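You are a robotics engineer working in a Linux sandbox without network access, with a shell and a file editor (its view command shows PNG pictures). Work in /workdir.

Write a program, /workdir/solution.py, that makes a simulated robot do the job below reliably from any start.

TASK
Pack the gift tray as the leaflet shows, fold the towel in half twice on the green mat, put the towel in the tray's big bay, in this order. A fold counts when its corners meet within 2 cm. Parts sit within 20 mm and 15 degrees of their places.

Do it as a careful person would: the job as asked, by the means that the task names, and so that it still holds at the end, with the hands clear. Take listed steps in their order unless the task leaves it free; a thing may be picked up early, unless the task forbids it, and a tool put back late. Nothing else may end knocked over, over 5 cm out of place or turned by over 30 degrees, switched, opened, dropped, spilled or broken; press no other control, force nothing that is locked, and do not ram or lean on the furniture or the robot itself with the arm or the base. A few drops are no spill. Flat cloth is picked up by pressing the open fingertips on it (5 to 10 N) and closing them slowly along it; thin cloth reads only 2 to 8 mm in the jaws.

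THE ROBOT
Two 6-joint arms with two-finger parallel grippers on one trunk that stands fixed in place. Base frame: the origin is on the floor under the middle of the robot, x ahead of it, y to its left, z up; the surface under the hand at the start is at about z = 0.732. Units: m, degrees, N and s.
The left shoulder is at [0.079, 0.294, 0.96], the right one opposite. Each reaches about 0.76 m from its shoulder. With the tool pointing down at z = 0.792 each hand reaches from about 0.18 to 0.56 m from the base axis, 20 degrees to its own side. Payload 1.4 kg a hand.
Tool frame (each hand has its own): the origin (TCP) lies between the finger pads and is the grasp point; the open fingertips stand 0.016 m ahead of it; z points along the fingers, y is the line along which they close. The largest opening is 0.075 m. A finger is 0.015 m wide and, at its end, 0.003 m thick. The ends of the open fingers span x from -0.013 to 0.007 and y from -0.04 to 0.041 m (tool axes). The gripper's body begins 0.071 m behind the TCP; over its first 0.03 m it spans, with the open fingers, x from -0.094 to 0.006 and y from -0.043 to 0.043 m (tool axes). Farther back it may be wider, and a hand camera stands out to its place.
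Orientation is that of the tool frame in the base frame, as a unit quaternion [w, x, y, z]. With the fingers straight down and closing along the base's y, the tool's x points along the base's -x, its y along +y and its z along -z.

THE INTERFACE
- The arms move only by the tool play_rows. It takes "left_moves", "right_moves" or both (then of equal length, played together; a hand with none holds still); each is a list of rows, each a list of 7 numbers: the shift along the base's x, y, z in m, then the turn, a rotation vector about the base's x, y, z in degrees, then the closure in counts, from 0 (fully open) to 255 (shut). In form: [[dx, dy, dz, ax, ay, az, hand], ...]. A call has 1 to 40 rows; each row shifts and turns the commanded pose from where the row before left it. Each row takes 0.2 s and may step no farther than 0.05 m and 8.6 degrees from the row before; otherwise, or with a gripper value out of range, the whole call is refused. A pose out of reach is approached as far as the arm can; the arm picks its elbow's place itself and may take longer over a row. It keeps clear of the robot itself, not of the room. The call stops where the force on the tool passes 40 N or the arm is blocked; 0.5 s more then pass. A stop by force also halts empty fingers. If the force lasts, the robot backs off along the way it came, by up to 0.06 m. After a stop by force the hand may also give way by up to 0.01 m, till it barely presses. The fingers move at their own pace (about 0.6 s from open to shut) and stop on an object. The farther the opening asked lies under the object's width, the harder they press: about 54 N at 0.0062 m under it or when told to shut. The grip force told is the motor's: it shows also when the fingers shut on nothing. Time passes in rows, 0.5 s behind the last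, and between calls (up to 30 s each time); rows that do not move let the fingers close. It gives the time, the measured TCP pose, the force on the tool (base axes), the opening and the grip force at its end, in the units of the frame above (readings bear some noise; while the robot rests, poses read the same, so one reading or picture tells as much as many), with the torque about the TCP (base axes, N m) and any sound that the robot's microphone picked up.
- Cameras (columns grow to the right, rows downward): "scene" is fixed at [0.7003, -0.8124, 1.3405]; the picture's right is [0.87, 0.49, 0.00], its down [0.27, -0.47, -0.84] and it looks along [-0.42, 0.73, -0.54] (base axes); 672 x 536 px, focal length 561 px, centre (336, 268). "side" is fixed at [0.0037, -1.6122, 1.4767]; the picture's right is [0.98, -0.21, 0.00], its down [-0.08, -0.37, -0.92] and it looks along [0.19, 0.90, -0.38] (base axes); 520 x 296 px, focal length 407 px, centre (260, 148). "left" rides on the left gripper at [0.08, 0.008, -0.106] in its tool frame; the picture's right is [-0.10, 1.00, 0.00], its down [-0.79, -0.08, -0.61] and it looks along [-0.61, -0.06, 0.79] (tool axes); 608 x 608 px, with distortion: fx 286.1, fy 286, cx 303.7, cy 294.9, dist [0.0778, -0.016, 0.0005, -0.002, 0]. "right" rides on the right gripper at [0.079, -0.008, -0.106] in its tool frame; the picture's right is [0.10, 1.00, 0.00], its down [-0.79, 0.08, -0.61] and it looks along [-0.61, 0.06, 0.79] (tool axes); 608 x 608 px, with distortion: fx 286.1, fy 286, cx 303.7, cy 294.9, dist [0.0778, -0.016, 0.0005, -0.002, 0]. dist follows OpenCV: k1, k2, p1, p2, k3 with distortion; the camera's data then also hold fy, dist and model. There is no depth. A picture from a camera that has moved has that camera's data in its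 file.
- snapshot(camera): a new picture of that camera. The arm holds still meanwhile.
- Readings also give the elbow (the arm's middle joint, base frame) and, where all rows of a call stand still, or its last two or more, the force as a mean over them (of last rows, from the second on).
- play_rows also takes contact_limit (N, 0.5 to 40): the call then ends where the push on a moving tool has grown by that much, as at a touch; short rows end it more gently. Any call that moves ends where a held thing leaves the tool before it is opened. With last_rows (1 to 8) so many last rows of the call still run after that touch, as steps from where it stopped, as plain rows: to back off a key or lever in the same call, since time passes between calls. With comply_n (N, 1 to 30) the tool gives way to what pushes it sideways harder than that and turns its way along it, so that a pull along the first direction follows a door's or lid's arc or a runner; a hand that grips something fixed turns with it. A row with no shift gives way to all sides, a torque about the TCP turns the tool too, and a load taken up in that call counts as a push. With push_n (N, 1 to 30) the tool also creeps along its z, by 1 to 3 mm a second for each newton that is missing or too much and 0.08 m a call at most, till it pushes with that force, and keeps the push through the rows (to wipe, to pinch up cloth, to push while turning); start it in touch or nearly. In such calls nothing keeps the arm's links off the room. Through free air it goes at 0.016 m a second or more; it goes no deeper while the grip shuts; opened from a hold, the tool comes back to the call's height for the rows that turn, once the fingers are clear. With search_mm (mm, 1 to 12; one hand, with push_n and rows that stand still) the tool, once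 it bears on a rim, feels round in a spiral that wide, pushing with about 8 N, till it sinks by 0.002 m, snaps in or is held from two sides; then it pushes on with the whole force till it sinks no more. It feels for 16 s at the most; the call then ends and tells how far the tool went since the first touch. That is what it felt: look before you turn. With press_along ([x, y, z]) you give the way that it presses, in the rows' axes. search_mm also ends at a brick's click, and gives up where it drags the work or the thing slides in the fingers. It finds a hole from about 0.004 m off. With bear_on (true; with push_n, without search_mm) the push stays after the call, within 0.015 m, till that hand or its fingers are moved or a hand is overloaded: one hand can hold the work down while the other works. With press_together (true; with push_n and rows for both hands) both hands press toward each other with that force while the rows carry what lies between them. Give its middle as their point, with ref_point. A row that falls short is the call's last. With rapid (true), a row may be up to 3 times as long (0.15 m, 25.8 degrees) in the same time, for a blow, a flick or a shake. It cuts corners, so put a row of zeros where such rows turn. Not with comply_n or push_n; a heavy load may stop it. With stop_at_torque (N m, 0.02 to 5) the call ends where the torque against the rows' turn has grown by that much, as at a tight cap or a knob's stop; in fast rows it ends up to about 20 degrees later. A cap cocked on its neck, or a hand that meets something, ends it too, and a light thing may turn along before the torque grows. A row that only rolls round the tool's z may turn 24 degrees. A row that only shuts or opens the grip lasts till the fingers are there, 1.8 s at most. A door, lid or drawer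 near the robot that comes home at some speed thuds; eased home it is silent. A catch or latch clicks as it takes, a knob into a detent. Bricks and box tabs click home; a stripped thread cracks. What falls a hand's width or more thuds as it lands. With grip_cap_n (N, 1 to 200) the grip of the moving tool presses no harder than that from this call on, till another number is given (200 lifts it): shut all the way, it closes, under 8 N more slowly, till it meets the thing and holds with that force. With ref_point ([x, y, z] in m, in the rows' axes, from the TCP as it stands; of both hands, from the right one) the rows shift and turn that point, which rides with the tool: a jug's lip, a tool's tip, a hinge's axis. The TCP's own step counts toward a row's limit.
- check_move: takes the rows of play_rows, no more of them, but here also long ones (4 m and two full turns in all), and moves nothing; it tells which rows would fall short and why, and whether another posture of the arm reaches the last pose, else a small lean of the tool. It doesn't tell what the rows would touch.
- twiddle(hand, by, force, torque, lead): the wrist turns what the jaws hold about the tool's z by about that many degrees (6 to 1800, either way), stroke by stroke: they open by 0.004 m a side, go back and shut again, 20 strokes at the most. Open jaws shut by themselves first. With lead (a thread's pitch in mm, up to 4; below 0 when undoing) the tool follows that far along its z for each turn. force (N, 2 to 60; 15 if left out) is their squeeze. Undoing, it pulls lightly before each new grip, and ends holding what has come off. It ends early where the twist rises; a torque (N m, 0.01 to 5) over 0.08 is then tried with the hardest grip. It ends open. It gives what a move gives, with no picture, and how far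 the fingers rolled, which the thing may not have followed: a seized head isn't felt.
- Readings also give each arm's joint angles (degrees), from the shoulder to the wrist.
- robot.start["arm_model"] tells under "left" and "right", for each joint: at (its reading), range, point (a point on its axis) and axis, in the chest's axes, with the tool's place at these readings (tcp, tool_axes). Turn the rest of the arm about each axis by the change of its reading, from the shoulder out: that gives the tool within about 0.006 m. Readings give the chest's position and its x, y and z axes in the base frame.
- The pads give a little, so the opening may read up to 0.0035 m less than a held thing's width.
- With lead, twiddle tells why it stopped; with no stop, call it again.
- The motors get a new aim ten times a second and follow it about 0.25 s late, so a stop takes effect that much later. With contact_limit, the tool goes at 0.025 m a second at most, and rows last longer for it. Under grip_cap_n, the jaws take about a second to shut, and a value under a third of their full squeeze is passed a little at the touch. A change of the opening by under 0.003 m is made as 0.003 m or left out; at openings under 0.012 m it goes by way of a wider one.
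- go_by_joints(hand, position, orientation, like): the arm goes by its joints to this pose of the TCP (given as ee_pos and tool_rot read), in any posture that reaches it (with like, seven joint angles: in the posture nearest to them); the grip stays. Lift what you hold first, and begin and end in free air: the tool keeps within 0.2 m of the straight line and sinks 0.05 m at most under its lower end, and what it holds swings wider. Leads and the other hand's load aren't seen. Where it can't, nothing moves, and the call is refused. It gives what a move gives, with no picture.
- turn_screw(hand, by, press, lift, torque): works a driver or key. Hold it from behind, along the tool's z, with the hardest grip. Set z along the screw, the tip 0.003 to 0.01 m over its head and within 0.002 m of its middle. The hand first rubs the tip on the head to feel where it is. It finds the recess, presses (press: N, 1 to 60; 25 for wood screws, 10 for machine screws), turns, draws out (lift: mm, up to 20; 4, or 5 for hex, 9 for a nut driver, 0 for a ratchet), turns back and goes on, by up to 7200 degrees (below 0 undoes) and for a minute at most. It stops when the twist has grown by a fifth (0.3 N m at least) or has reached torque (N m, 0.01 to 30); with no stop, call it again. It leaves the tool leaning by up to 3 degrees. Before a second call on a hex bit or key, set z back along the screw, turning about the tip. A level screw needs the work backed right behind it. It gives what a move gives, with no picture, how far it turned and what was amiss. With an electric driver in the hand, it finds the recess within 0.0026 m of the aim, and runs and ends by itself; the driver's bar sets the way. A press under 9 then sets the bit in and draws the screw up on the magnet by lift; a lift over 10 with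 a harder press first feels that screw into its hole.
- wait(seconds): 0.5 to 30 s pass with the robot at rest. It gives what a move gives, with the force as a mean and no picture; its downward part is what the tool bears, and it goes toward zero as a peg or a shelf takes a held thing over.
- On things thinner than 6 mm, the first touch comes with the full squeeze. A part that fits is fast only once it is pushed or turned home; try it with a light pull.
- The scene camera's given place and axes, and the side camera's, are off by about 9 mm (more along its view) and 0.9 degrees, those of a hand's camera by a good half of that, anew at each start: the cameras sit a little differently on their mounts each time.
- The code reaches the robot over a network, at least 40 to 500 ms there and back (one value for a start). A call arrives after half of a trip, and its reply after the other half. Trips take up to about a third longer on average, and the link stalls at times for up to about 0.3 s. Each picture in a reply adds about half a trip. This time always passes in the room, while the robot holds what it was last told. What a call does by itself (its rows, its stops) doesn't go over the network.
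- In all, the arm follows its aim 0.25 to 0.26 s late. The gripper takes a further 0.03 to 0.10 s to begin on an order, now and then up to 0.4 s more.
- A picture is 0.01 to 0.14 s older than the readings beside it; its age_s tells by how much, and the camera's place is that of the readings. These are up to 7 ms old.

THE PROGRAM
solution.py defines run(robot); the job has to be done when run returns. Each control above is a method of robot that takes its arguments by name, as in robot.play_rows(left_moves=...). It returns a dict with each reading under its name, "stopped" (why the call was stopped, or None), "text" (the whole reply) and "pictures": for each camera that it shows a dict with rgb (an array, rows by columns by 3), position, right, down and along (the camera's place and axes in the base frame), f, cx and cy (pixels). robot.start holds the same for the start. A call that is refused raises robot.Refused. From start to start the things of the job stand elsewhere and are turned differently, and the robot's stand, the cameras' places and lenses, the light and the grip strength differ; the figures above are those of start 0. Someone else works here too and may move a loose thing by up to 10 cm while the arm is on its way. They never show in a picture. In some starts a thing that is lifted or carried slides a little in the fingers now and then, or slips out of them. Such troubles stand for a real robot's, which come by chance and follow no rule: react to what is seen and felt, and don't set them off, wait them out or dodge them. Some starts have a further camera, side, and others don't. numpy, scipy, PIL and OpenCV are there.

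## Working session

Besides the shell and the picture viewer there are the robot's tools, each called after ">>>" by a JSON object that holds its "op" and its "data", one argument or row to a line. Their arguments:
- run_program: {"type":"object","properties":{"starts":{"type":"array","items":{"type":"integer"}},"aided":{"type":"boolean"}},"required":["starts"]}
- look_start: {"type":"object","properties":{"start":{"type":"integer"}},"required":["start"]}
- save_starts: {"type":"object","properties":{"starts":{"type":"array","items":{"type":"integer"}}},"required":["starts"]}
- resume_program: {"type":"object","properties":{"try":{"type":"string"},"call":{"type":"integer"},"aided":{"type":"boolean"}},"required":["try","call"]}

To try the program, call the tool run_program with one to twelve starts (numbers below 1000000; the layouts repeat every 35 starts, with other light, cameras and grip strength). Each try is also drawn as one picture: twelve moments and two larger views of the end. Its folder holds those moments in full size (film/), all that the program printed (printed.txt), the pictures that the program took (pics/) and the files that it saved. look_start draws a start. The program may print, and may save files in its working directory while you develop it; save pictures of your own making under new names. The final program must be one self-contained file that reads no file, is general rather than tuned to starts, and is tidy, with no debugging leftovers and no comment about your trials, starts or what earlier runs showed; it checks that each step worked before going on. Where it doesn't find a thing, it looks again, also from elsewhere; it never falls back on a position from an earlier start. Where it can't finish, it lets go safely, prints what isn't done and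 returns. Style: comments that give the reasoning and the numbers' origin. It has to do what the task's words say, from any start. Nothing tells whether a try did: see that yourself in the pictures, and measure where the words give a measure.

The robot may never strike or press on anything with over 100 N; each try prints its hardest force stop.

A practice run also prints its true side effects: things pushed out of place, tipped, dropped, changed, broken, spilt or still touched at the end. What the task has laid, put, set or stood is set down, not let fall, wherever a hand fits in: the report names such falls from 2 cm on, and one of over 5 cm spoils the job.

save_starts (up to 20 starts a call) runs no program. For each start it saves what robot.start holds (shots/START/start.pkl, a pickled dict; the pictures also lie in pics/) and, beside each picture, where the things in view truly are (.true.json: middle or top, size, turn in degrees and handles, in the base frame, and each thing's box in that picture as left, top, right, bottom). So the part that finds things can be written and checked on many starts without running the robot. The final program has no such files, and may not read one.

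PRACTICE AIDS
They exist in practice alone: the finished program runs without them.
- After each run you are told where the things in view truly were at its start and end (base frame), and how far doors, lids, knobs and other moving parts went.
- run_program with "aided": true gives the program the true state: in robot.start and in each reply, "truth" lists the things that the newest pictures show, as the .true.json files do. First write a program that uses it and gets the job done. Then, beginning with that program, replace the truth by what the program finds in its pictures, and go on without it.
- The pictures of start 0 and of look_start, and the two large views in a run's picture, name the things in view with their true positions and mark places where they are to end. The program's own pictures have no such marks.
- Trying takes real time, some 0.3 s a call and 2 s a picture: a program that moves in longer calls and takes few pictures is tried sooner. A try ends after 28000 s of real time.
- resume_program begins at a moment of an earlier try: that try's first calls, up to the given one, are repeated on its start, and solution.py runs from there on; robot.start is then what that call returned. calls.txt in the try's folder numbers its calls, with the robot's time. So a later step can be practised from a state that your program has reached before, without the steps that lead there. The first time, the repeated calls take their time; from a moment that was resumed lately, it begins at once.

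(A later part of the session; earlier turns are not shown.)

View /workdir/pics/m.png

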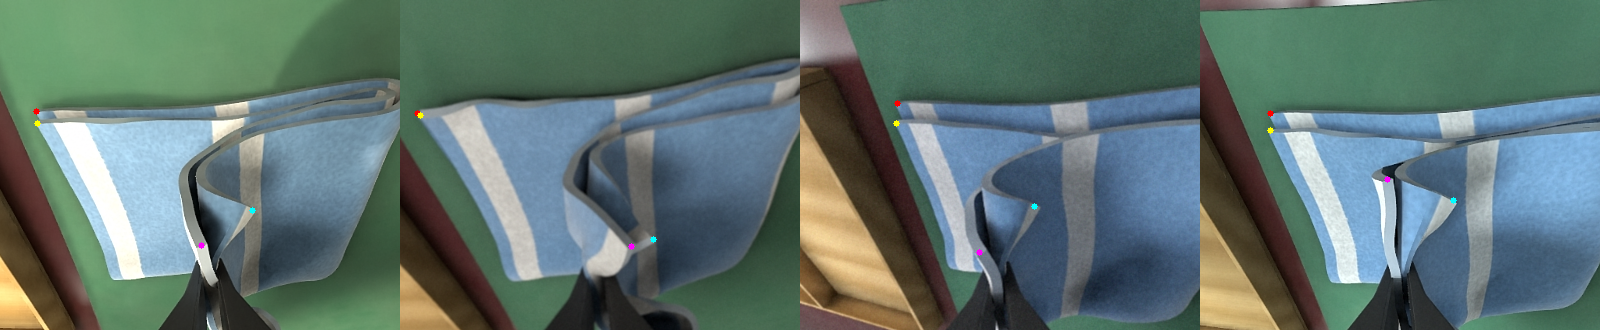

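>>> {"op": "run_program", "data": {
  "starts": [0,3,2,18,5,21,12,23,1,7],
  "aided": true
}}

```text
start 0: the program ran to its end; ended at 251 s after 125 calls; force stops 0; side effects: none; picture: runs/027_start0/film.png
truly, at the start (base frame, m): blue left-foot slide middle [0.274, 0.331, 0.761], turned 97.0 degrees; blue right-foot slide middle [0.293, 0.206, 0.761], turned -92.0 degrees; soap bar middle [0.548, 0.342, 0.743], turned 80.0 degrees; nail brush middle [0.415, 0.308, 0.743], turned -90.0 degrees; bubble bath middle [0.653, 0.123, 0.766], turned -3.0 degrees; towel middle [0.345, -0.064, 0.735], its own corners [[0.22, -0.267, 0.735], [0.482, -0.251, 0.736], [0.464, 0.131, 0.735], [0.202, 0.115, 0.735]], 100% lying open; green mat top [0.345, -0.065, 0.732], turned -90.0 degrees; tray's big bay top [0.345, -0.4, 0.735], turned -90.0 degrees; leaflet middle [0.66, -0.153, 0.863], turned -82.0 degrees; gift tray middle [0.345, -0.49, 0.748], turned -90.0 degrees
truly, at the end (base frame, m): blue left-foot slide middle [0.274, 0.331, 0.761], turned 97.0 degrees; blue right-foot slide middle [0.358, 0.212, 0.761], turned -90.0 degrees; soap bar middle [0.548, 0.342, 0.743], turned 80.0 degrees; nail brush middle [0.415, 0.308, 0.743], turned -90.0 degrees; towel middle [0.358, -0.393, 0.749], its own corners [[0.424, -0.47, 0.738], [0.433, -0.466, 0.741], [0.444, -0.472, 0.744], [0.43, -0.471, 0.755]], 27% lying open; green mat top [0.345, -0.065, 0.732], turned -90.0 degrees; tray's big bay top [0.345, -0.4, 0.735], turned -90.0 degrees; gift tray middle [0.345, -0.49, 0.748], turned -90.0 degrees; small grey right-foot slide middle [0.405, -0.767, 0.761], turned 93.0 degrees
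F1 [ 2. -9.] [ -4. -10.] F2 [[3, -6], [0, -18], [6, -9]] 18 V 0.09 S [[9, 4], [20, -2], [6, -1]] 20

start 3: the program ran to its end; ended at 246 s after 122 calls; force stops 0; side effects: none; picture: runs/027_start3/film.png
truly, at the start (base frame, m): blue left-foot slide middle [0.287, 0.516, 0.761], turned 84.0 degrees; blue right-foot slide middle [0.262, 0.394, 0.761], turned -97.0 degrees; soap bar middle [0.451, 0.461, 0.743], turned -72.0 degrees; nail brush middle [0.482, 0.544, 0.743], turned 82.0 degrees; bubble bath middle [0.586, 0.332, 0.766], turned 44.0 degrees; towel middle [0.345, 0.136, 0.735], its own corners [[0.22, -0.067, 0.735], [0.482, -0.051, 0.736], [0.464, 0.331, 0.735], [0.202, 0.315, 0.735]], 100% lying open; green mat top [0.345, 0.135, 0.732], turned -90.0 degrees; tray's big bay top [0.345, -0.2, 0.735], turned -90.0 degrees; gift tray middle [0.345, -0.29, 0.748], turned -90.0 degrees; leaflet middle [0.669, 0.038, 0.863], turned -99.0 degrees
truly, at the end (base frame, m): blue left-foot slide middle [0.287, 0.516, 0.761], turned 84.0 degrees; blue right-foot slide middle [0.262, 0.394, 0.761], turned -97.0 degrees; soap bar middle [0.451, 0.461, 0.743], turned -72.0 degrees; nail brush middle [0.482, 0.544, 0.743], turned 82.0 degrees; bubble bath middle [0.586, 0.332, 0.766], turned 44.0 degrees; towel middle [0.354, -0.193, 0.748], its own corners [[0.441, -0.261, 0.738], [0.447, -0.258, 0.743], [0.441, -0.264, 0.749], [0.432, -0.264, 0.757]], 27% lying open; green mat top [0.345, 0.135, 0.732], turned -90.0 degrees; tray's big bay top [0.345, -0.2, 0.735], turned -90.0 degrees; gift tray middle [0.345, -0.29, 0.748], turned -90.0 degrees; small grey right-foot slide middle [0.405, -0.567, 0.761], turned 93.0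 degrees; yellow tie head middle [0.289, -0.701, 0.737], turned -101.0 degrees; small yellow left-foot slide middle [0.402, -0.756, 0.762], turned 90.0 degrees
F1 [-1. -7.] [ -5. -10.] F2 [[0, -6], [-3, -9], [2, 0]] 10 V 0.0 S [[6, 3], [0, -3], [-9, -3]] 16

start 2: the program ran to its end; ended at 292 s after 127 calls; force stops 0; side effects: none; picture: runs/027_start2/film.png
truly, at the start (base frame, m): blue left-foot slide middle [0.411, 0.398, 0.761], turned -91.0 degrees; blue right-foot slide middle [0.313, 0.289, 0.761], turned 97.0 degrees; soap bar middle [0.608, 0.268, 0.743], turned -153.0 degrees; nail brush middle [0.447, 0.243, 0.743], turned -88.0 degrees; bubble bath middle [0.596, 0.179, 0.766], turned -93.0 degrees; towel middle [0.395, -0.014, 0.735], its own corners [[0.27, -0.217, 0.735], [0.532, -0.201, 0.736], [0.514, 0.181, 0.735], [0.252, 0.165, 0.735]], 100% lying open; green mat top [0.395, -0.015, 0.732], turned -90.0 degrees; tray's big bay top [0.395, -0.35, 0.735], turned -90.0 degrees
truly, at the end (base frame, m): blue left-foot slide middle [0.411, 0.398, 0.761], turned -91.0 degrees; blue right-foot slide middle [0.313, 0.289, 0.761], turned 97.0 degrees; soap bar middle [0.608, 0.268, 0.743], turned -153.0 degrees; nail brush middle [0.447, 0.243, 0.743], turned -88.0 degrees; bubble bath middle [0.596, 0.179, 0.766], turned -93.0 degrees; towel middle [0.401, -0.356, 0.748], its own corners [[0.488, -0.421, 0.738], [0.493, -0.418, 0.743], [0.498, -0.417, 0.748], [0.487, -0.42, 0.755]], 27% lying open; green mat top [0.395, -0.015, 0.732], turned -90.0 degrees; tray's big bay top [0.395, -0.35, 0.735], turned -90.0 degrees; gift tray middle [0.395, -0.44, 0.748], turned -90.0 degrees; small grey right-foot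 slide middle [0.455, -0.717, 0.761], turned 93.0 degrees; leaflet middle [0.675, -0.299, 0.863], turned -91.0 degrees
F1 [ 2. -5.] [  0. -13.] F2 [[1, -5], [1, -11], [5, -6]] 11 V 0.05 S [[5, 3], [10, 4], [-1, 1]] 11

start 18: the program ran to its end; ended at 313 s after 127 calls; force stops 0; side effects: none; picture: runs/027_start18/film.png
truly, at the start (base frame, m): blue left-foot slide middle [0.394, 0.346, 0.761], turned 86.0 degrees; blue right-foot slide middle [0.356, 0.216, 0.761], turned -96.0 degrees; soap bar middle [0.546, 0.339, 0.743], turned -1.0 degrees; nail brush middle [0.614, 0.243, 0.743], turned -143.0 degrees; bubble bath middle [0.521, 0.237, 0.766], turned -169.0 degrees; towel middle [0.445, -0.064, 0.735], its own corners [[0.32, -0.267, 0.735], [0.582, -0.251, 0.736], [0.564, 0.131, 0.735], [0.302, 0.115, 0.735]], 100% lying open; green mat top [0.445, -0.065, 0.732], turned -90.0 degrees; tray's big bay top [0.445, -0.4, 0.735], turned -90.0 degrees
truly, at the end (base frame, m): blue left-foot slide middle [0.394, 0.346, 0.761], turned 86.0 degrees; blue right-foot slide middle [0.356, 0.216, 0.761], turned -96.0 degrees; soap bar middle [0.546, 0.339, 0.743], turned -1.0 degrees; nail brush middle [0.614, 0.243, 0.743], turned -143.0 degrees; bubble bath middle [0.521, 0.237, 0.766], turned -169.0 degrees; towel middle [0.445, -0.406, 0.747], its own corners [[0.532, -0.474, 0.738], [0.535, -0.469, 0.743], [0.544, -0.464, 0.748], [0.522, -0.478, 0.753]], 27% lying open; green mat top [0.445, -0.065, 0.732], turned -90.0 degrees; tray's big bay top [0.445, -0.4, 0.735], turned -90.0 degrees; gift tray middle [0.445, -0.49, 0.748], turned -90.0 degrees
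F1 [ 5. -4.] [ 5. -6.] F2 [[4, -3], [9, -15], [6, -3]] 17 V 0.09 S [[3, 5], [12, 10], [-10, -4]] 26

start 5: the program ran to its end; ended at 329 s after 150 calls; force stops 0; side effects: none; picture: runs/027_start5/film.png
truly, at the start (base frame, m): blue left-foot slide middle [0.434, 0.485, 0.761], turned 65.0 degrees; blue right-foot slide middle [0.355, 0.348, 0.761], turned -92.0 degrees; soap bar middle [0.64, 0.414, 0.743], turned 170.0 degrees; nail brush middle [0.671, 0.498, 0.743], turned 59.0 degrees; bubble bath middle [0.566, 0.337, 0.766], turned -60.0 degrees; towel middle [0.445, 0.086, 0.735], its own corners [[0.32, -0.117, 0.735], [0.582, -0.101, 0.736], [0.564, 0.281, 0.735], [0.302, 0.265, 0.735]], 100% lying open; green mat top [0.445, 0.085, 0.732], turned -90.0 degrees; tray's big bay top [0.445, -0.25, 0.735], turned -90.0 degrees; gift tray middle [0.445, -0.34, 0.748], turned -90.0 degrees
truly, at the end (base frame, m): blue left-foot slide middle [0.434, 0.485, 0.761], turned 65.0 degrees; blue right-foot slide middle [0.355, 0.348, 0.761], turned -92.0 degrees; soap bar middle [0.64, 0.414, 0.743], turned 170.0 degrees; nail brush middle [0.671, 0.498, 0.743], turned 59.0 degrees; bubble bath middle [0.566, 0.337, 0.766], turned -60.0 degrees; towel middle [0.446, -0.263, 0.748], its own corners [[0.54, -0.33, 0.738], [0.541, -0.322, 0.744], [0.547, -0.31, 0.751], [0.527, -0.326, 0.756]], 27% lying open; green mat top [0.445, 0.085, 0.732], turned -90.0 degrees; tray's big bay top [0.445, -0.25, 0.735], turned -90.0 degrees; gift tray middle [0.445, -0.34, 0.748], turned -90.0 degrees; small grey right-foot slide middle [0.505, -0.617, 0.761], turned 93.0 degrees; yellow tie head middle [0.389, -0.751, 0.737], turned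 -101.0 degrees
F1 [ 4. -6.] [ 3. -8.] F2 [[2, 2], [6, -11], [1, 0]] 14 V 0.05 S [[1, 8], [7, 20], [-13, 4]] 26

start 21: the program ran to its end; ended at 270 s after 131 calls; force stops 0; side effects: none; picture: runs/027_start21/film.png
truly, at the start (base frame, m): blue left-foot slide middle [0.415, 0.349, 0.761], turned 88.0 degrees; blue right-foot slide middle [0.435, 0.25, 0.761], turned -92.0 degrees; soap bar middle [0.756, 0.206, 0.743], turned -59.0 degrees; nail brush middle [0.648, 0.307, 0.743], turned 73.0 degrees; bubble bath middle [0.357, 0.434, 0.766], turned 175.0 degrees; towel middle [0.495, -0.014, 0.735], its own corners [[0.37, -0.217, 0.735], [0.632, -0.201, 0.736], [0.614, 0.181, 0.735], [0.352, 0.165, 0.735]], 100% lying open; green mat top [0.495, -0.015, 0.732], turned -90.0 degrees; tray's big bay top [0.495, -0.35, 0.735], turned -90.0 degrees; gift tray middle [0.495, -0.44, 0.748], turned -90.0 degrees
truly, at the end (base frame, m): blue left-foot slide middle [0.415, 0.349, 0.761], turned 88.0 degrees; blue right-foot slide middle [0.435, 0.25, 0.761], turned -92.0 degrees; soap bar middle [0.756, 0.206, 0.743], turned -59.0 degrees; nail brush middle [0.648, 0.307, 0.743], turned 73.0 degrees; bubble bath middle [0.357, 0.434, 0.766], turned 175.0 degrees; towel middle [0.498, -0.349, 0.748], its own corners [[0.581, -0.416, 0.738], [0.584, -0.418, 0.743], [0.592, -0.415, 0.747], [0.574, -0.42, 0.756]], 27% lying open; green mat top [0.495, -0.015, 0.732], turned -90.0 degrees; tray's big bay top [0.495, -0.35, 0.735], turned -90.0 degrees; gift tray middle [0.495, -0.44, 0.748], turned -90.0 degrees
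F1 [ 6. -4.] [-2. -7.] F2 [[4, -2], [7, -13], [12, -2]] 15 V 0.05 S [[3, -2], [11, 1], [-7, -4]] 19

start 12: the program ran to its end; ended at 256 s after 129 calls; force stops 0; side effects: none; picture: runs/027_start12/film.png
truly, at the start (base frame, m): blue left-foot slide middle [0.348, 0.516, 0.761], turned 93.0 degrees; blue right-foot slide middle [0.324, 0.412, 0.761], turned -93.0 degrees; soap bar middle [0.616, 0.398, 0.743], turned 55.0 degrees; nail brush middle [0.633, 0.548, 0.743], turned -110.0 degrees; bubble bath middle [0.354, 0.597, 0.766], turned 131.0 degrees; towel middle [0.395, 0.136, 0.735], its own corners [[0.27, -0.067, 0.735], [0.532, -0.051, 0.736], [0.514, 0.331, 0.735], [0.252, 0.315, 0.735]], 100% lying open; green mat top [0.395, 0.135, 0.732], turned -90.0 degrees; tray's big bay top [0.395, -0.2, 0.735], turned -90.0 degrees; gift tray middle [0.395, -0.29, 0.748], turned -90.0 degrees
truly, at the end (base frame, m): blue left-foot slide middle [0.348, 0.516, 0.761], turned 93.0 degrees; blue right-foot slide middle [0.381, 0.405, 0.761], turned -94.0 degrees; soap bar middle [0.616, 0.398, 0.743], turned 55.0 degrees; nail brush middle [0.633, 0.548, 0.743], turned -110.0 degrees; bubble bath middle [0.354, 0.597, 0.766], turned 131.0 degrees; towel middle [0.397, -0.206, 0.748], its own corners [[0.486, -0.271, 0.739], [0.499, -0.254, 0.747], [0.496, -0.263, 0.752], [0.491, -0.25, 0.758]], 27% lying open; green mat top [0.395, 0.135, 0.732], turned -90.0 degrees; tray's big bay top [0.395, -0.2, 0.735], turned -90.0 degrees; gift tray middle [0.395, -0.29, 0.748], turned -90.0 degrees; small grey right-foot slide middle [0.455, -0.567, 0.761], turned 93.0 degrees; yellow tie head middle [0.339, -0.701, 0.737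], turned -101.0 degrees; small yellow left-foot slide middle [0.452, -0.756, 0.762], turned 90.0 degrees
F1 [ 1. -2.] [-4. -7.] F2 [[0, -2], [-8, -3], [8, 1]] 16 V 0.09 S [[13, 17], [10, 8], [5, 21]] 22

start 23: the program ran to its end; ended at 273 s after 135 calls; force stops 0; side effects: none; picture: runs/027_start23/film.png
truly, at the start (base frame, m): blue left-foot slide middle [0.453, 0.448, 0.761], turned 90.0 degrees; blue right-foot slide middle [0.435, 0.35, 0.761], turned -92.0 degrees; soap bar middle [0.765, 0.276, 0.743], turned 59.0 degrees; nail brush middle [0.647, 0.365, 0.743], turned -54.0 degrees; bubble bath middle [0.51, 0.53, 0.766], turned -95.0 degrees; towel middle [0.495, 0.086, 0.735], its own corners [[0.37, -0.117, 0.735], [0.632, -0.101, 0.736], [0.614, 0.281, 0.735], [0.352, 0.265, 0.735]], 100% lying open; green mat top [0.495, 0.085, 0.732], turned -90.0 degrees; tray's big bay top [0.495, -0.25, 0.735], turned -90.0 degrees
truly, at the end (base frame, m): blue left-foot slide middle [0.453, 0.448, 0.761], turned 90.0 degrees; blue right-foot slide middle [0.463, 0.36, 0.761], turned -92.0 degrees; soap bar middle [0.765, 0.276, 0.743], turned 59.0 degrees; nail brush middle [0.647, 0.365, 0.743], turned -54.0 degrees; bubble bath middle [0.51, 0.53, 0.766], turned -95.0 degrees; towel middle [0.5, -0.257, 0.748], its own corners [[0.59, -0.315, 0.738], [0.595, -0.308, 0.743], [0.6, -0.314, 0.748], [0.588, -0.322, 0.757]], 27% lying open; green mat top [0.495, 0.085, 0.732], turned -90.0 degrees; tray's big bay top [0.495, -0.25, 0.735], turned -90.0 degrees; gift tray middle [0.495, -0.34, 0.748], turned -90.0 degrees; small grey right-foot slide middle [0.555, -0.617, 0.761], turned 93.0 degrees; yellow tie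 head middle [0.439, -0.751, 0.737], turned -101.0 degrees
F1 [ 6. -1.] [ 0. -8.] F2 [[4, 1], [0, -8], [0, -1]] 10 V 0.0 S [[5, 7], [10, 1], [-2, -7]] 16

start 1: the program ran to its end; ended at 299 s after 126 calls; force stops 0; side effects: none; picture: runs/027_start1/film.png
truly, at the start (base frame, m): blue left-foot slide middle [0.313, 0.315, 0.761], turned -104.0 degrees; blue right-foot slide middle [0.316, 0.193, 0.761], turned -96.0 degrees; soap bar middle [0.708, 0.071, 0.743], turned -62.0 degrees; nail brush middle [0.464, 0.221, 0.743], turned 149.0 degrees; bubble bath middle [0.557, 0.224, 0.766], turned -27.0 degrees; towel middle [0.395, -0.064, 0.735], its own corners [[0.27, -0.267, 0.735], [0.532, -0.251, 0.736], [0.514, 0.131, 0.735], [0.252, 0.115, 0.735]], 100% lying open; green mat top [0.395, -0.065, 0.732], turned -90.0 degrees; tray's big bay top [0.395, -0.4, 0.735], turned -90.0 degrees; gift tray middle [0.395, -0.49, 0.748], turned -90.0 degrees; leaflet middle [0.718, -0.291, 0.863], turned -101.0 degrees
truly, at the end (base frame, m): blue left-foot slide middle [0.313, 0.315, 0.761], turned -104.0 degrees; blue right-foot slide middle [0.316, 0.193, 0.761], turned -96.0 degrees; soap bar middle [0.708, 0.071, 0.743], turned -62.0 degrees; nail brush middle [0.464, 0.221, 0.743], turned 149.0 degrees; bubble bath middle [0.557, 0.224, 0.766], turned -27.0 degrees; towel middle [0.397, -0.412, 0.748], its own corners [[0.487, -0.476, 0.738], [0.492, -0.468, 0.743], [0.497, -0.467, 0.748], [0.483, -0.473, 0.754]], 26% lying open; green mat top [0.395, -0.065, 0.732], turned -90.0 degrees; tray's big bay top [0.395, -0.4, 0.735], turned -90.0 degrees; gift tray middle [0.395, -0.49, 0.748], turned -90.0 degrees
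F1 [ 6. -6.] [-1. -9.] F2 [[5, -4], [6, -14], [10, -7]] 15 V 0.05 S [[5, 8], [10, 9], [-4, 3]] 15

start 7: the program ran to its end; ended at 281 s after 150 calls; force stops 0; side effects: none; picture: runs/027_start7/film.png
truly, at the start (base frame, m): blue left-foot slide middle [0.39, 0.355, 0.761], turned 88.0 degrees; blue right-foot slide middle [0.369, 0.239, 0.761], turned -93.0 degrees; soap bar middle [0.673, 0.227, 0.743], turned 135.0 degrees; nail brush middle [0.395, 0.442, 0.743], turned 90.0 degrees; bubble bath middle [0.683, 0.145, 0.766], turned 74.0 degrees; towel middle [0.445, -0.014, 0.735], its own corners [[0.32, -0.217, 0.735], [0.582, -0.201, 0.736], [0.564, 0.181, 0.735], [0.302, 0.165, 0.735]], 100% lying open; green mat top [0.445, -0.015, 0.732], turned -90.0 degrees; tray's big bay top [0.445, -0.35, 0.735], turned -90.0 degrees
truly, at the end (base frame, m): blue left-foot slide middle [0.39, 0.355, 0.761], turned 88.0 degrees; blue right-foot slide middle [0.369, 0.239, 0.761], turned -93.0 degrees; soap bar middle [0.673, 0.227, 0.743], turned 135.0 degrees; nail brush middle [0.395, 0.442, 0.743], turned 90.0 degrees; bubble bath middle [0.683, 0.145, 0.766], turned 74.0 degrees; towel middle [0.38, -0.167, 0.75], its own corners [[0.31, -0.236, 0.76], [0.319, -0.201, 0.779], [0.342, -0.097, 0.758], [0.321, -0.099, 0.75]], 23% lying open; green mat top [0.445, -0.015, 0.732], turned -90.0 degrees; tray's big bay top [0.448, -0.357, 0.735], turned -90.0 degrees; gift tray middle [0.449, -0.447, 0.748], turned -90.0 degrees; leaflet middle [0.794, -0.147, 0.863], turned -86.0 degrees
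F1 [ 5. -4.] [ 7. -7.] F2 [[5, -2], [11, -14], [4, -2]] 18 V 0.0 <run_path>.Trouble: the right hand cannot reach the towel's edge
```

```bash
cd /workdir && ls && wc -l src/* && cat src/k_towel.py
```

```text
data
dev
mont.py
pics
runs
shots
solution.py
src
src_020
src_024
start0
tools_list.py
   215 src/a_geom.py
   409 src/b_calib.py
   148 src/c_parts.py
    76 src/d_space.py
   229 src/e_arms.py
   115 src/f_survey.py
   220 src/g_sight.py
   249 src/h_scene.py
   218 src/i_plan.py
   215 src/j_pack.py
   313 src/k_towel.py
  2407 total


# ---------------------------------------------------------------------------------------------
# The towel
# ---------------------------------------------------------------------------------------------

LAYER, LOOSE_LAYER = 0.0033, 0.006       # one layer of the towel, pressed and lying loose
OUTSIDE = 0.008          # the outer fingertip lands on the mat this far beyond the edge it pinches
PRESS = {"push_n": 7, "press_along": [0, 0, -1]}      # in the middle of the range that picks up flat cloth
# By the number of layers: how far from the corner the edge is pinched, the opening it takes to
# gather all the layers, the least that the jaws read when they hold them, and how far beyond the
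# fingertips the edge comes to lie when they let go.
Bite = collections.namedtuple("Bite", "inset opening least flap")
BITES = {1: Bite(0.030, 0.032, 0.0015, 0.007), 2: Bite(0.040, 0.046, 0.0052, 0.024), 4: Bite(0.045, 0.066, 0.0080, 0.050)}
# The towel's edges, by the way they face in its own axes. Two of them add up to a corner.
FAR, NEAR, LEFT, RIGHT = np.array([(1, 0), (-1, 0), (0, 1), (0, -1)])
CORNERS = list(itertools.product((-1, 1), repeat=2))
HOP_STEPS = 24
PEEL = 0.13


def patch(origin, first, second, cells, spacing):
    """Points on a grid that reaches so many cells to both sides of its origin, along two directions."""
    u, v = np.mgrid[-cells[0]:cells[0] + 1, -cells[1]:cells[1] + 1] * spacing
    return origin + u[..., None] * first + v[..., None] * second


def fingertips(tool):
    return carry(tool, (0, 0, FINGERTIP_Z))


def steepest_first(views, point):
    """The views that look down on a point within 45 degrees of the vertical."""
    slopes = [(-unit(point - view.camera[:3, 3])[2], view) for view in views]
    return [view for slope, view in sorted(slopes, key=lambda pair: -pair[0]) if slope > 0.7]


def hop(start, end, height):
    """Tool poses that take a pinched edge over: low, so that the layer below is not dragged along."""
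    length = np.linalg.norm((end - start)[:2, 3])
    return [shifted(blend(start, end, share), min(height, 1.2 * share * length, 0.9 * (1 - share) * length) * UP)
            for share in np.linspace(0, 1, HOP_STEPS + 1)[1:]]


class Towel:
    """The towel on the mat: a rectangle with its x away from the robot, of one or more layers."""

    def __init__(self, scene):
        self.scene, self.arms, self.space = scene, scene.arms, scene.space()
        self.layers, self.frame, self.half = 1, scene.arms.calibration.mat, TOWEL_HALF
        self.views, self.corners = [], {}

    def direction(self, facing):
        return self.frame[:3, :2] @ facing

    def corner(self, outward, along):
        return self.corners[tuple(outward + along)]

    # ---- Seeing it

    def covers(self, view, points):
        """1 at points of the mat that a view shows under the towel, -1 at bare ones, 0 at hidden ones.

        Glare on the table is as white as the stripes, so off the mat only blue counts.
        """
        on_mat = (np.abs(carry(inverse(self.arms.calibration.mat), points)[..., :2]) < MAT_HALF - 0.002).all(-1)
        cloth, blue = (np.float32(view.clear * (2.0 * mask - 1)) for mask in (~(view.green | view.table | view.wood), view.blue))
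        # A point is under the towel only if the towel is seen above it at all heights of the pile.
        levels = [view.project(points + height * UP) for height in (0.001, self.layers * LOOSE_LAYER - 0.001)]
        return np.min([np.where(on_mat, sample(cloth, pixels), sample(blue, pixels)) for pixels in levels], axis=0)

    def find_corner(self, views, guess, which):
        """The corner within 4 cm of a guess; None if no view shows one.

        A square of cloth with a bare border on two sides scores 1, a straight edge only 0.75.
        """
        points = patch(guess, *(self.frame[:3, :2] * which).T, (54, 54), 0.001)
        u, v = np.mgrid[-14:15, -14:15]
        inside, border = np.maximum(u, v) < 0, (np.maximum(u, v) > 0) & (np.maximum(u, v) < 7)
        for view in steepest_first(views, guess):
            covered = self.covers(view, points)
            scores = sum(cv2.filter2D(np.float32(sign * covered > 0.5), -1, part / part.sum() / 2)
                         for sign, part in ((1, inside), (-1, border)))[14:-14, 14:-14]
            if scores.max() > 0.86:
                return points[14:-14, 14:-14][scores > scores.max() - 0.005].mean(0)
        return None

    def find_edge(self, views, point, outward):
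        """Where the towel ends on a line through a point, within 2 cm of it; None if no view shows it."""
        points = patch(point, self.direction(outward), np.cross(UP, self.direction(outward)), (48, 24), 0.0005)
        for view in steepest_first(views, point):
            covered = self.covers(view, points).mean(1)
            k = covered.cumsum().argmax()
            if 8 <= k < len(covered) - 9 and covered[k - 8:k].mean() > 0.3 and covered[k + 1:k + 9].mean() < -0.3:
                return points[k:k + 2].mean((0, 1))
        return None

    def measure(self):
        """Look at the towel from above, find its rectangle, and then each of the corners."""
        self.views = []

        def look_at(spot, distance):
            self.views += filter(None, [self.scene.look_at(spot, distance, steep=True)])

        for side in (LEFT, RIGHT):
            look_at(carry(self.frame, np.r_[0.6 * side * self.half, 0]), 0.28)
        points = np.dstack([TABLE_GRID.points, np.full(TABLE_GRID.shape, MAT_Z)])
        covered = sum((self.covers(view, points) for view in self.views), np.zeros(TABLE_GRID.shape))
        covered[(np.abs(TABLE_GRID.local(self.arms.calibration.mat)) > MAT_HALF + 0.005).any(-1)] = -0.5
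        x, y, yaw = find_rectangle(covered, self.half, yaw_of(self.frame) + np.arange(-30, 31, 2))
        self.frame = flat_pose(x, y, MAT_Z, yaw)
        beyond = (np.abs(TABLE_GRID.local(self.frame)) - self.half).max(-1)
        if max(np.sum(covered[beyond < -0.012] < -0.5), np.sum(covered[beyond > 0.02] > 0.5)) > 0.03 * np.sum(beyond < 0):
            raise Trouble("the towel does not lie on the mat as it should")
        for which in CORNERS:
            guess = carry(self.frame, np.r_[which * self.half, 0])
            if self.find_corner(self.views, guess, which) is None:
                look_at(guess, 0.2)
            self.corners[which] = guess
            self.update_corner(self.views, which)

    def edge_point(self, outward, along):
        """The point of the edge that faces `outward` that is a bite's inset from the edge `along`."""
        point = self.corner(outward, along) - BITES[self.layers].inset * self.direction(along)
        found = self.find_edge(self.views, point, outward)
        return point if found is None else found

    def update_corner(self, views, which):
        found = self.find_corner(views, self.corners[tuple(which)], which)
        if found is not None:
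            self.corners[tuple(which)] = found

    # ---- Holding it

    def usable(self, hand, tool, opening):
        """Whether the arm can come down to this pose at the cloth."""
        path = self.arms.reach(hand, [shifted(tool, height * UP) for height in (0.0, 0.008, 0.05)], room=3.0)
        return path is not None and all(self.arms.headroom(hand, joints, self.space, margin, width) > 0 for joints, margin, width
                                        in zip(path[1:], (0.004, TRAVEL_MARGIN), (opening, OPEN)))

    def pinch_pose(self, hand, outward, along, skews):
        """The pose in which a hand pinches an edge, facing along it, and its skew.

        The hand is banked so that one fingertip is on the mat and the other on the cloth. It is
        tilted, and turned outwards by a skew, as far as the arm needs to reach.
        """
        opening, side = BITES[self.layers].opening, outward[1] * along[0] - outward[0] * along[1]
        point = self.edge_point(outward, along) + (0.001 + self.layers * LAYER / 2) * UP
        bank = math.degrees(math.asin(self.layers * LAYER / opening))
        for skew, tilt in sorted(itertools.product(skews, range(-24, 45, 4)), key=lambda a: a[0] + 1.2 * abs(a[1] - 8)):
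            closing = rot_z(-side * skew) @ self.direction(outward)
            tool = tip_pose(point + (OUTSIDE - opening / 2) * closing,
                            math.degrees(math.atan2(closing[1], closing[0])) + 90 * side, tilt, side * bank)
            if self.usable(hand, tool, opening):
                return tool, skew
        raise Trouble(f"the {hand} hand cannot reach the towel's edge")

    def pinch(self, outward, corners, tools):
        """Gather an edge between the fingertips and lift it a little.

        Returns how far from its corner each hand holds it; None if one holds nothing.
        """
        arms, bite, hands = self.arms, BITES[self.layers], list(tools)
        for hand in HANDS:
            if hand != hands[0]:
                arms.travel(hand, PARKED[hand], self.space)
        for hand, along in corners.items():
            arms.travel(hand, arms.reach(hand, [shifted(tools[hand], 0.05 * UP)])[0], self.space)
            planned, view = self.edge_point(outward, along), self.scene.look(hand)
            seen = self.find_edge([view], planned, outward)
            if seen is not None and np.linalg.norm(seen - planned) > 0.012:
                return None
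        arms.grip(hands, bite.opening, rows=2)
        for height in (0.008, 0.008, 0.0):
            arms.move({hand: [shifted(tool, height * UP)] for hand, tool in tools.items()}, pace=0.3)
        arms.grip(hands, bite.opening, rows=5, **PRESS)
        insets = {hand: (self.corner(outward, along) - fingertips(arms.tool(hand))) @ self.direction(along)
                  for hand, along in corners.items()}
        # The press stays while the jaws shut, unless a stop ends it. They shut by 4 mm a row.
        for press in ({}, PRESS):
            if not arms.grip(hands, 0.0, rows=2 + int(max(arms.opening[hand] for hand in hands) / 0.004), **press):
                break
            arms.asked_opening.update({hand: arms.opening[hand] for hand in hands})
        arms.grip(hands, 0.0, rows=2)
        for _ in range(2):      # the first stroke may do no more than take back the press
            arms.move({hand: [shifted(arms.tool(hand), (tools[hand][2, 3] + 0.02 - arms.tool(hand)[2, 3]) * UP)]
                       for hand in hands}, pace=0.3)
        if self.holds(hands):
            return insets
        self.let_go(tools)
        return None

    def holds(self, hands):
        return all(self.arms.opening[hand] > BITES[self.layers].least and self.arms.squeeze[hand] > 15 for hand in hands)

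    def let_go(self, tools):
        """Lay the pinched cloth down at these poses, open the jaws slowly and rise from it."""
        arms = self.arms
        for _ in range(2):
            arms.move({hand: [tool] for hand, tool in tools.items()}, pace=0.3)
        arms.grip(list(tools), min(BITES[self.layers].opening + 0.012, OPEN), rows=4)
        for hand in tools:
            arms.rise(hand, 0.07, pace=0.4)

    def left_behind(self, view, outward, along):
        """Whether a view shows cloth still lying at a corner that should have been lifted."""
        inward = -self.direction(outward), -self.direction(along)
        return self.covers(view, patch(self.corner(outward, along) + 0.012 * sum(inward), *inward, (8, 8), 0.001)).mean() > 0.6

    # ---- Folding it

    def landing_point(self, outward, along, inset):
        """Where the fingertips have to go for the corner they hold to meet the opposite one."""
        offset = self.direction(BITES[self.layers].flap * outward - inset * along)
        return self.corner(-outward, along) + offset + (0.007 + self.layers * LAYER) * UP

    def landing_pose(self, hand, outward, along, start, skew, height):
        """The pose in which a hand lays the edge it has pinched on the opposite one.

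        Turned over, the cloth has its skew mirrored. The hand leans so that the edge falls outwards.
        """
        side, across = outward[1] * along[0] - outward[0] * along[1], self.direction(outward)
        point = self.landing_point(outward, along, BITES[self.layers].inset)
        heading = math.degrees(math.atan2(across[1], across[0]))
        options = itertools.product(range(-10, 50, 5), range(-40, 25, 5), range(-24, 45, 4))
        for turn, bank, tilt in sorted(options, key=lambda a: 1.5 * abs(a[0] - skew) + abs(a[1] - 15) + abs(a[2] - 8)):
            tool = tip_pose(point, heading + side * (90 + turn), tilt, -side * bank)
            if self.usable(hand, tool, 0.03) and self.arms.reach(hand, hop(start, tool, height), -1.0) is not None:
                return tool
        raise Trouble(f"the {hand} hand cannot lay the towel's edge down")

    def try_to_fold(self, outward, corners, skews, height, bias):
        """One attempt at a fold. If the cloth is not held, it is laid back; tells whether it is over."""
        arms, starts, ends = self.arms, {}, {}
        for hand, along in corners.items():
            starts[hand], skew = self.pinch_pose(hand, outward, along, skews)
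            ends[hand] = self.landing_pose(hand, outward, along, starts[hand], skew, height)
        insets = self.pinch(outward, corners, starts)
        if insets is None:
            return False
        paths = {hand: hop(arms.tool(hand), ends[hand], height) for hand in corners}
        last = round(0.075 / self.half[abs(outward[1])] / 2 * HOP_STEPS)      # the steps of the last 75 mm
        arms.move({hand: path[:-last] for hand, path in paths.items()}, pace=0.4)
        # The lower layer slides on the mat as it is pinched and lifted, so see where it is now.
        shifts, lost = {}, not self.holds(corners)
        for hand, along in corners.items():
            view = self.scene.look(hand)
            self.update_corner([view], along - outward)
            lost |= self.left_behind(view, outward, along)
            landing = self.landing_point(outward, along, insets[hand]) + self.direction(bias[hand])
            shifts[hand] = (landing - fingertips(ends[hand])) * (1, 1, 0)
        if lost:
            arms.move({hand: hop(arms.tool(hand), starts[hand], 0.02) for hand in corners}, pace=0.4)
            self.let_go(starts)
            return False
        for hand, shift in shifts.items():
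            paths[hand] = [shifted(tool, share * shift) for tool, share in zip(paths[hand][-last:], np.linspace(0.4, 1, last))]
        arms.move(paths, pace=0.3)
        self.let_go({hand: path[-1] for hand, path in paths.items()})
        return True

    def fold(self, outward, corners, skews, height, bias):
        """Take the edge that faces `outward` over to the opposite one; each hand holds one corner."""
        for _ in range(4):
            if self.try_to_fold(outward, corners, skews, height, bias):
                break
            self.measure()
        else:
            raise Trouble("the towel could not be held")
        self.frame = shifted(self.frame, -self.direction(outward * self.half / 2))
        self.layers, self.half = 2 * self.layers, self.half * (1 - np.abs(outward) / 2)
        self.measure()

    # ---- Putting it in the tray

    def hanging_pose(self, point, heading):
        """The most upright pose in which the right hand holds the towel at this point."""
        for tilt, bank in sorted(itertools.product(range(-20, 50, 5), range(-45, 46, 5)), key=lambda a: abs(a[0] - 5) + abs(a[1])):
            tool = tip_pose(point, heading, tilt, bank)
            joints = self.arms.reach("right", [tool], room=4.0)
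            if joints is not None and self.arms.headroom("right", joints[0], self.space, 0.004, 0.012) > 0:
                return tool
        raise Trouble("the right hand cannot carry the towel to the tray")

    def try_to_lift(self):
        """Pinch all four corners and peel the towel off the mat; tells whether it hangs from the hand."""
        arms, tools = self.arms, {"right": self.pinch_pose("right", RIGHT, NEAR, [0])[0]}
        peeled = self.hanging_pose(self.edge_point(RIGHT, NEAR) + self.direction(PEEL * LEFT) + 0.208 * UP, yaw_of(self.frame))
        if self.pinch(RIGHT, {"right": NEAR}, tools) is None:
            return False
        path = pose_line(arms.tool("right"), peeled)[1:]
        arms.move({"right": path[:len(path) // 2]}, pace=0.4)
        if self.left_behind(self.scene.look("right"), RIGHT, NEAR) or not self.holds(["right"]):
            self.let_go(tools)
            return False
        arms.move({"right": path[len(path) // 2:]}, pace=0.4)
        return True

    def stow(self):
        """Lay the hanging towel along the big bay, its crease first, so that the corners stay together."""
        arms, tray = self.arms, self.arms.calibration.tray
        y = 0.09 - self.half[0] + BITES[self.layers].inset
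        over, touching, laid = (self.hanging_pose(carry(tray, point), yaw_of(tray) + 90)
                                for point in ((-0.085, y + 0.02, 0.205), (-0.085, y + 0.02, 0.155), (0.045, y, 0.03)))
        for _ in range(4):
            if self.try_to_lift():
                break
            self.measure()
        else:
            raise Trouble("the folded towel could not be held")
        arms.follow({"right": joint_line(arms.joints["right"], arms.reach("right", [over])[0])}, pace=0.4)
        arms.move({"right": pose_line(over, touching, laid)[1:]}, pace=0.3)
        self.let_go({"right": laid})
```

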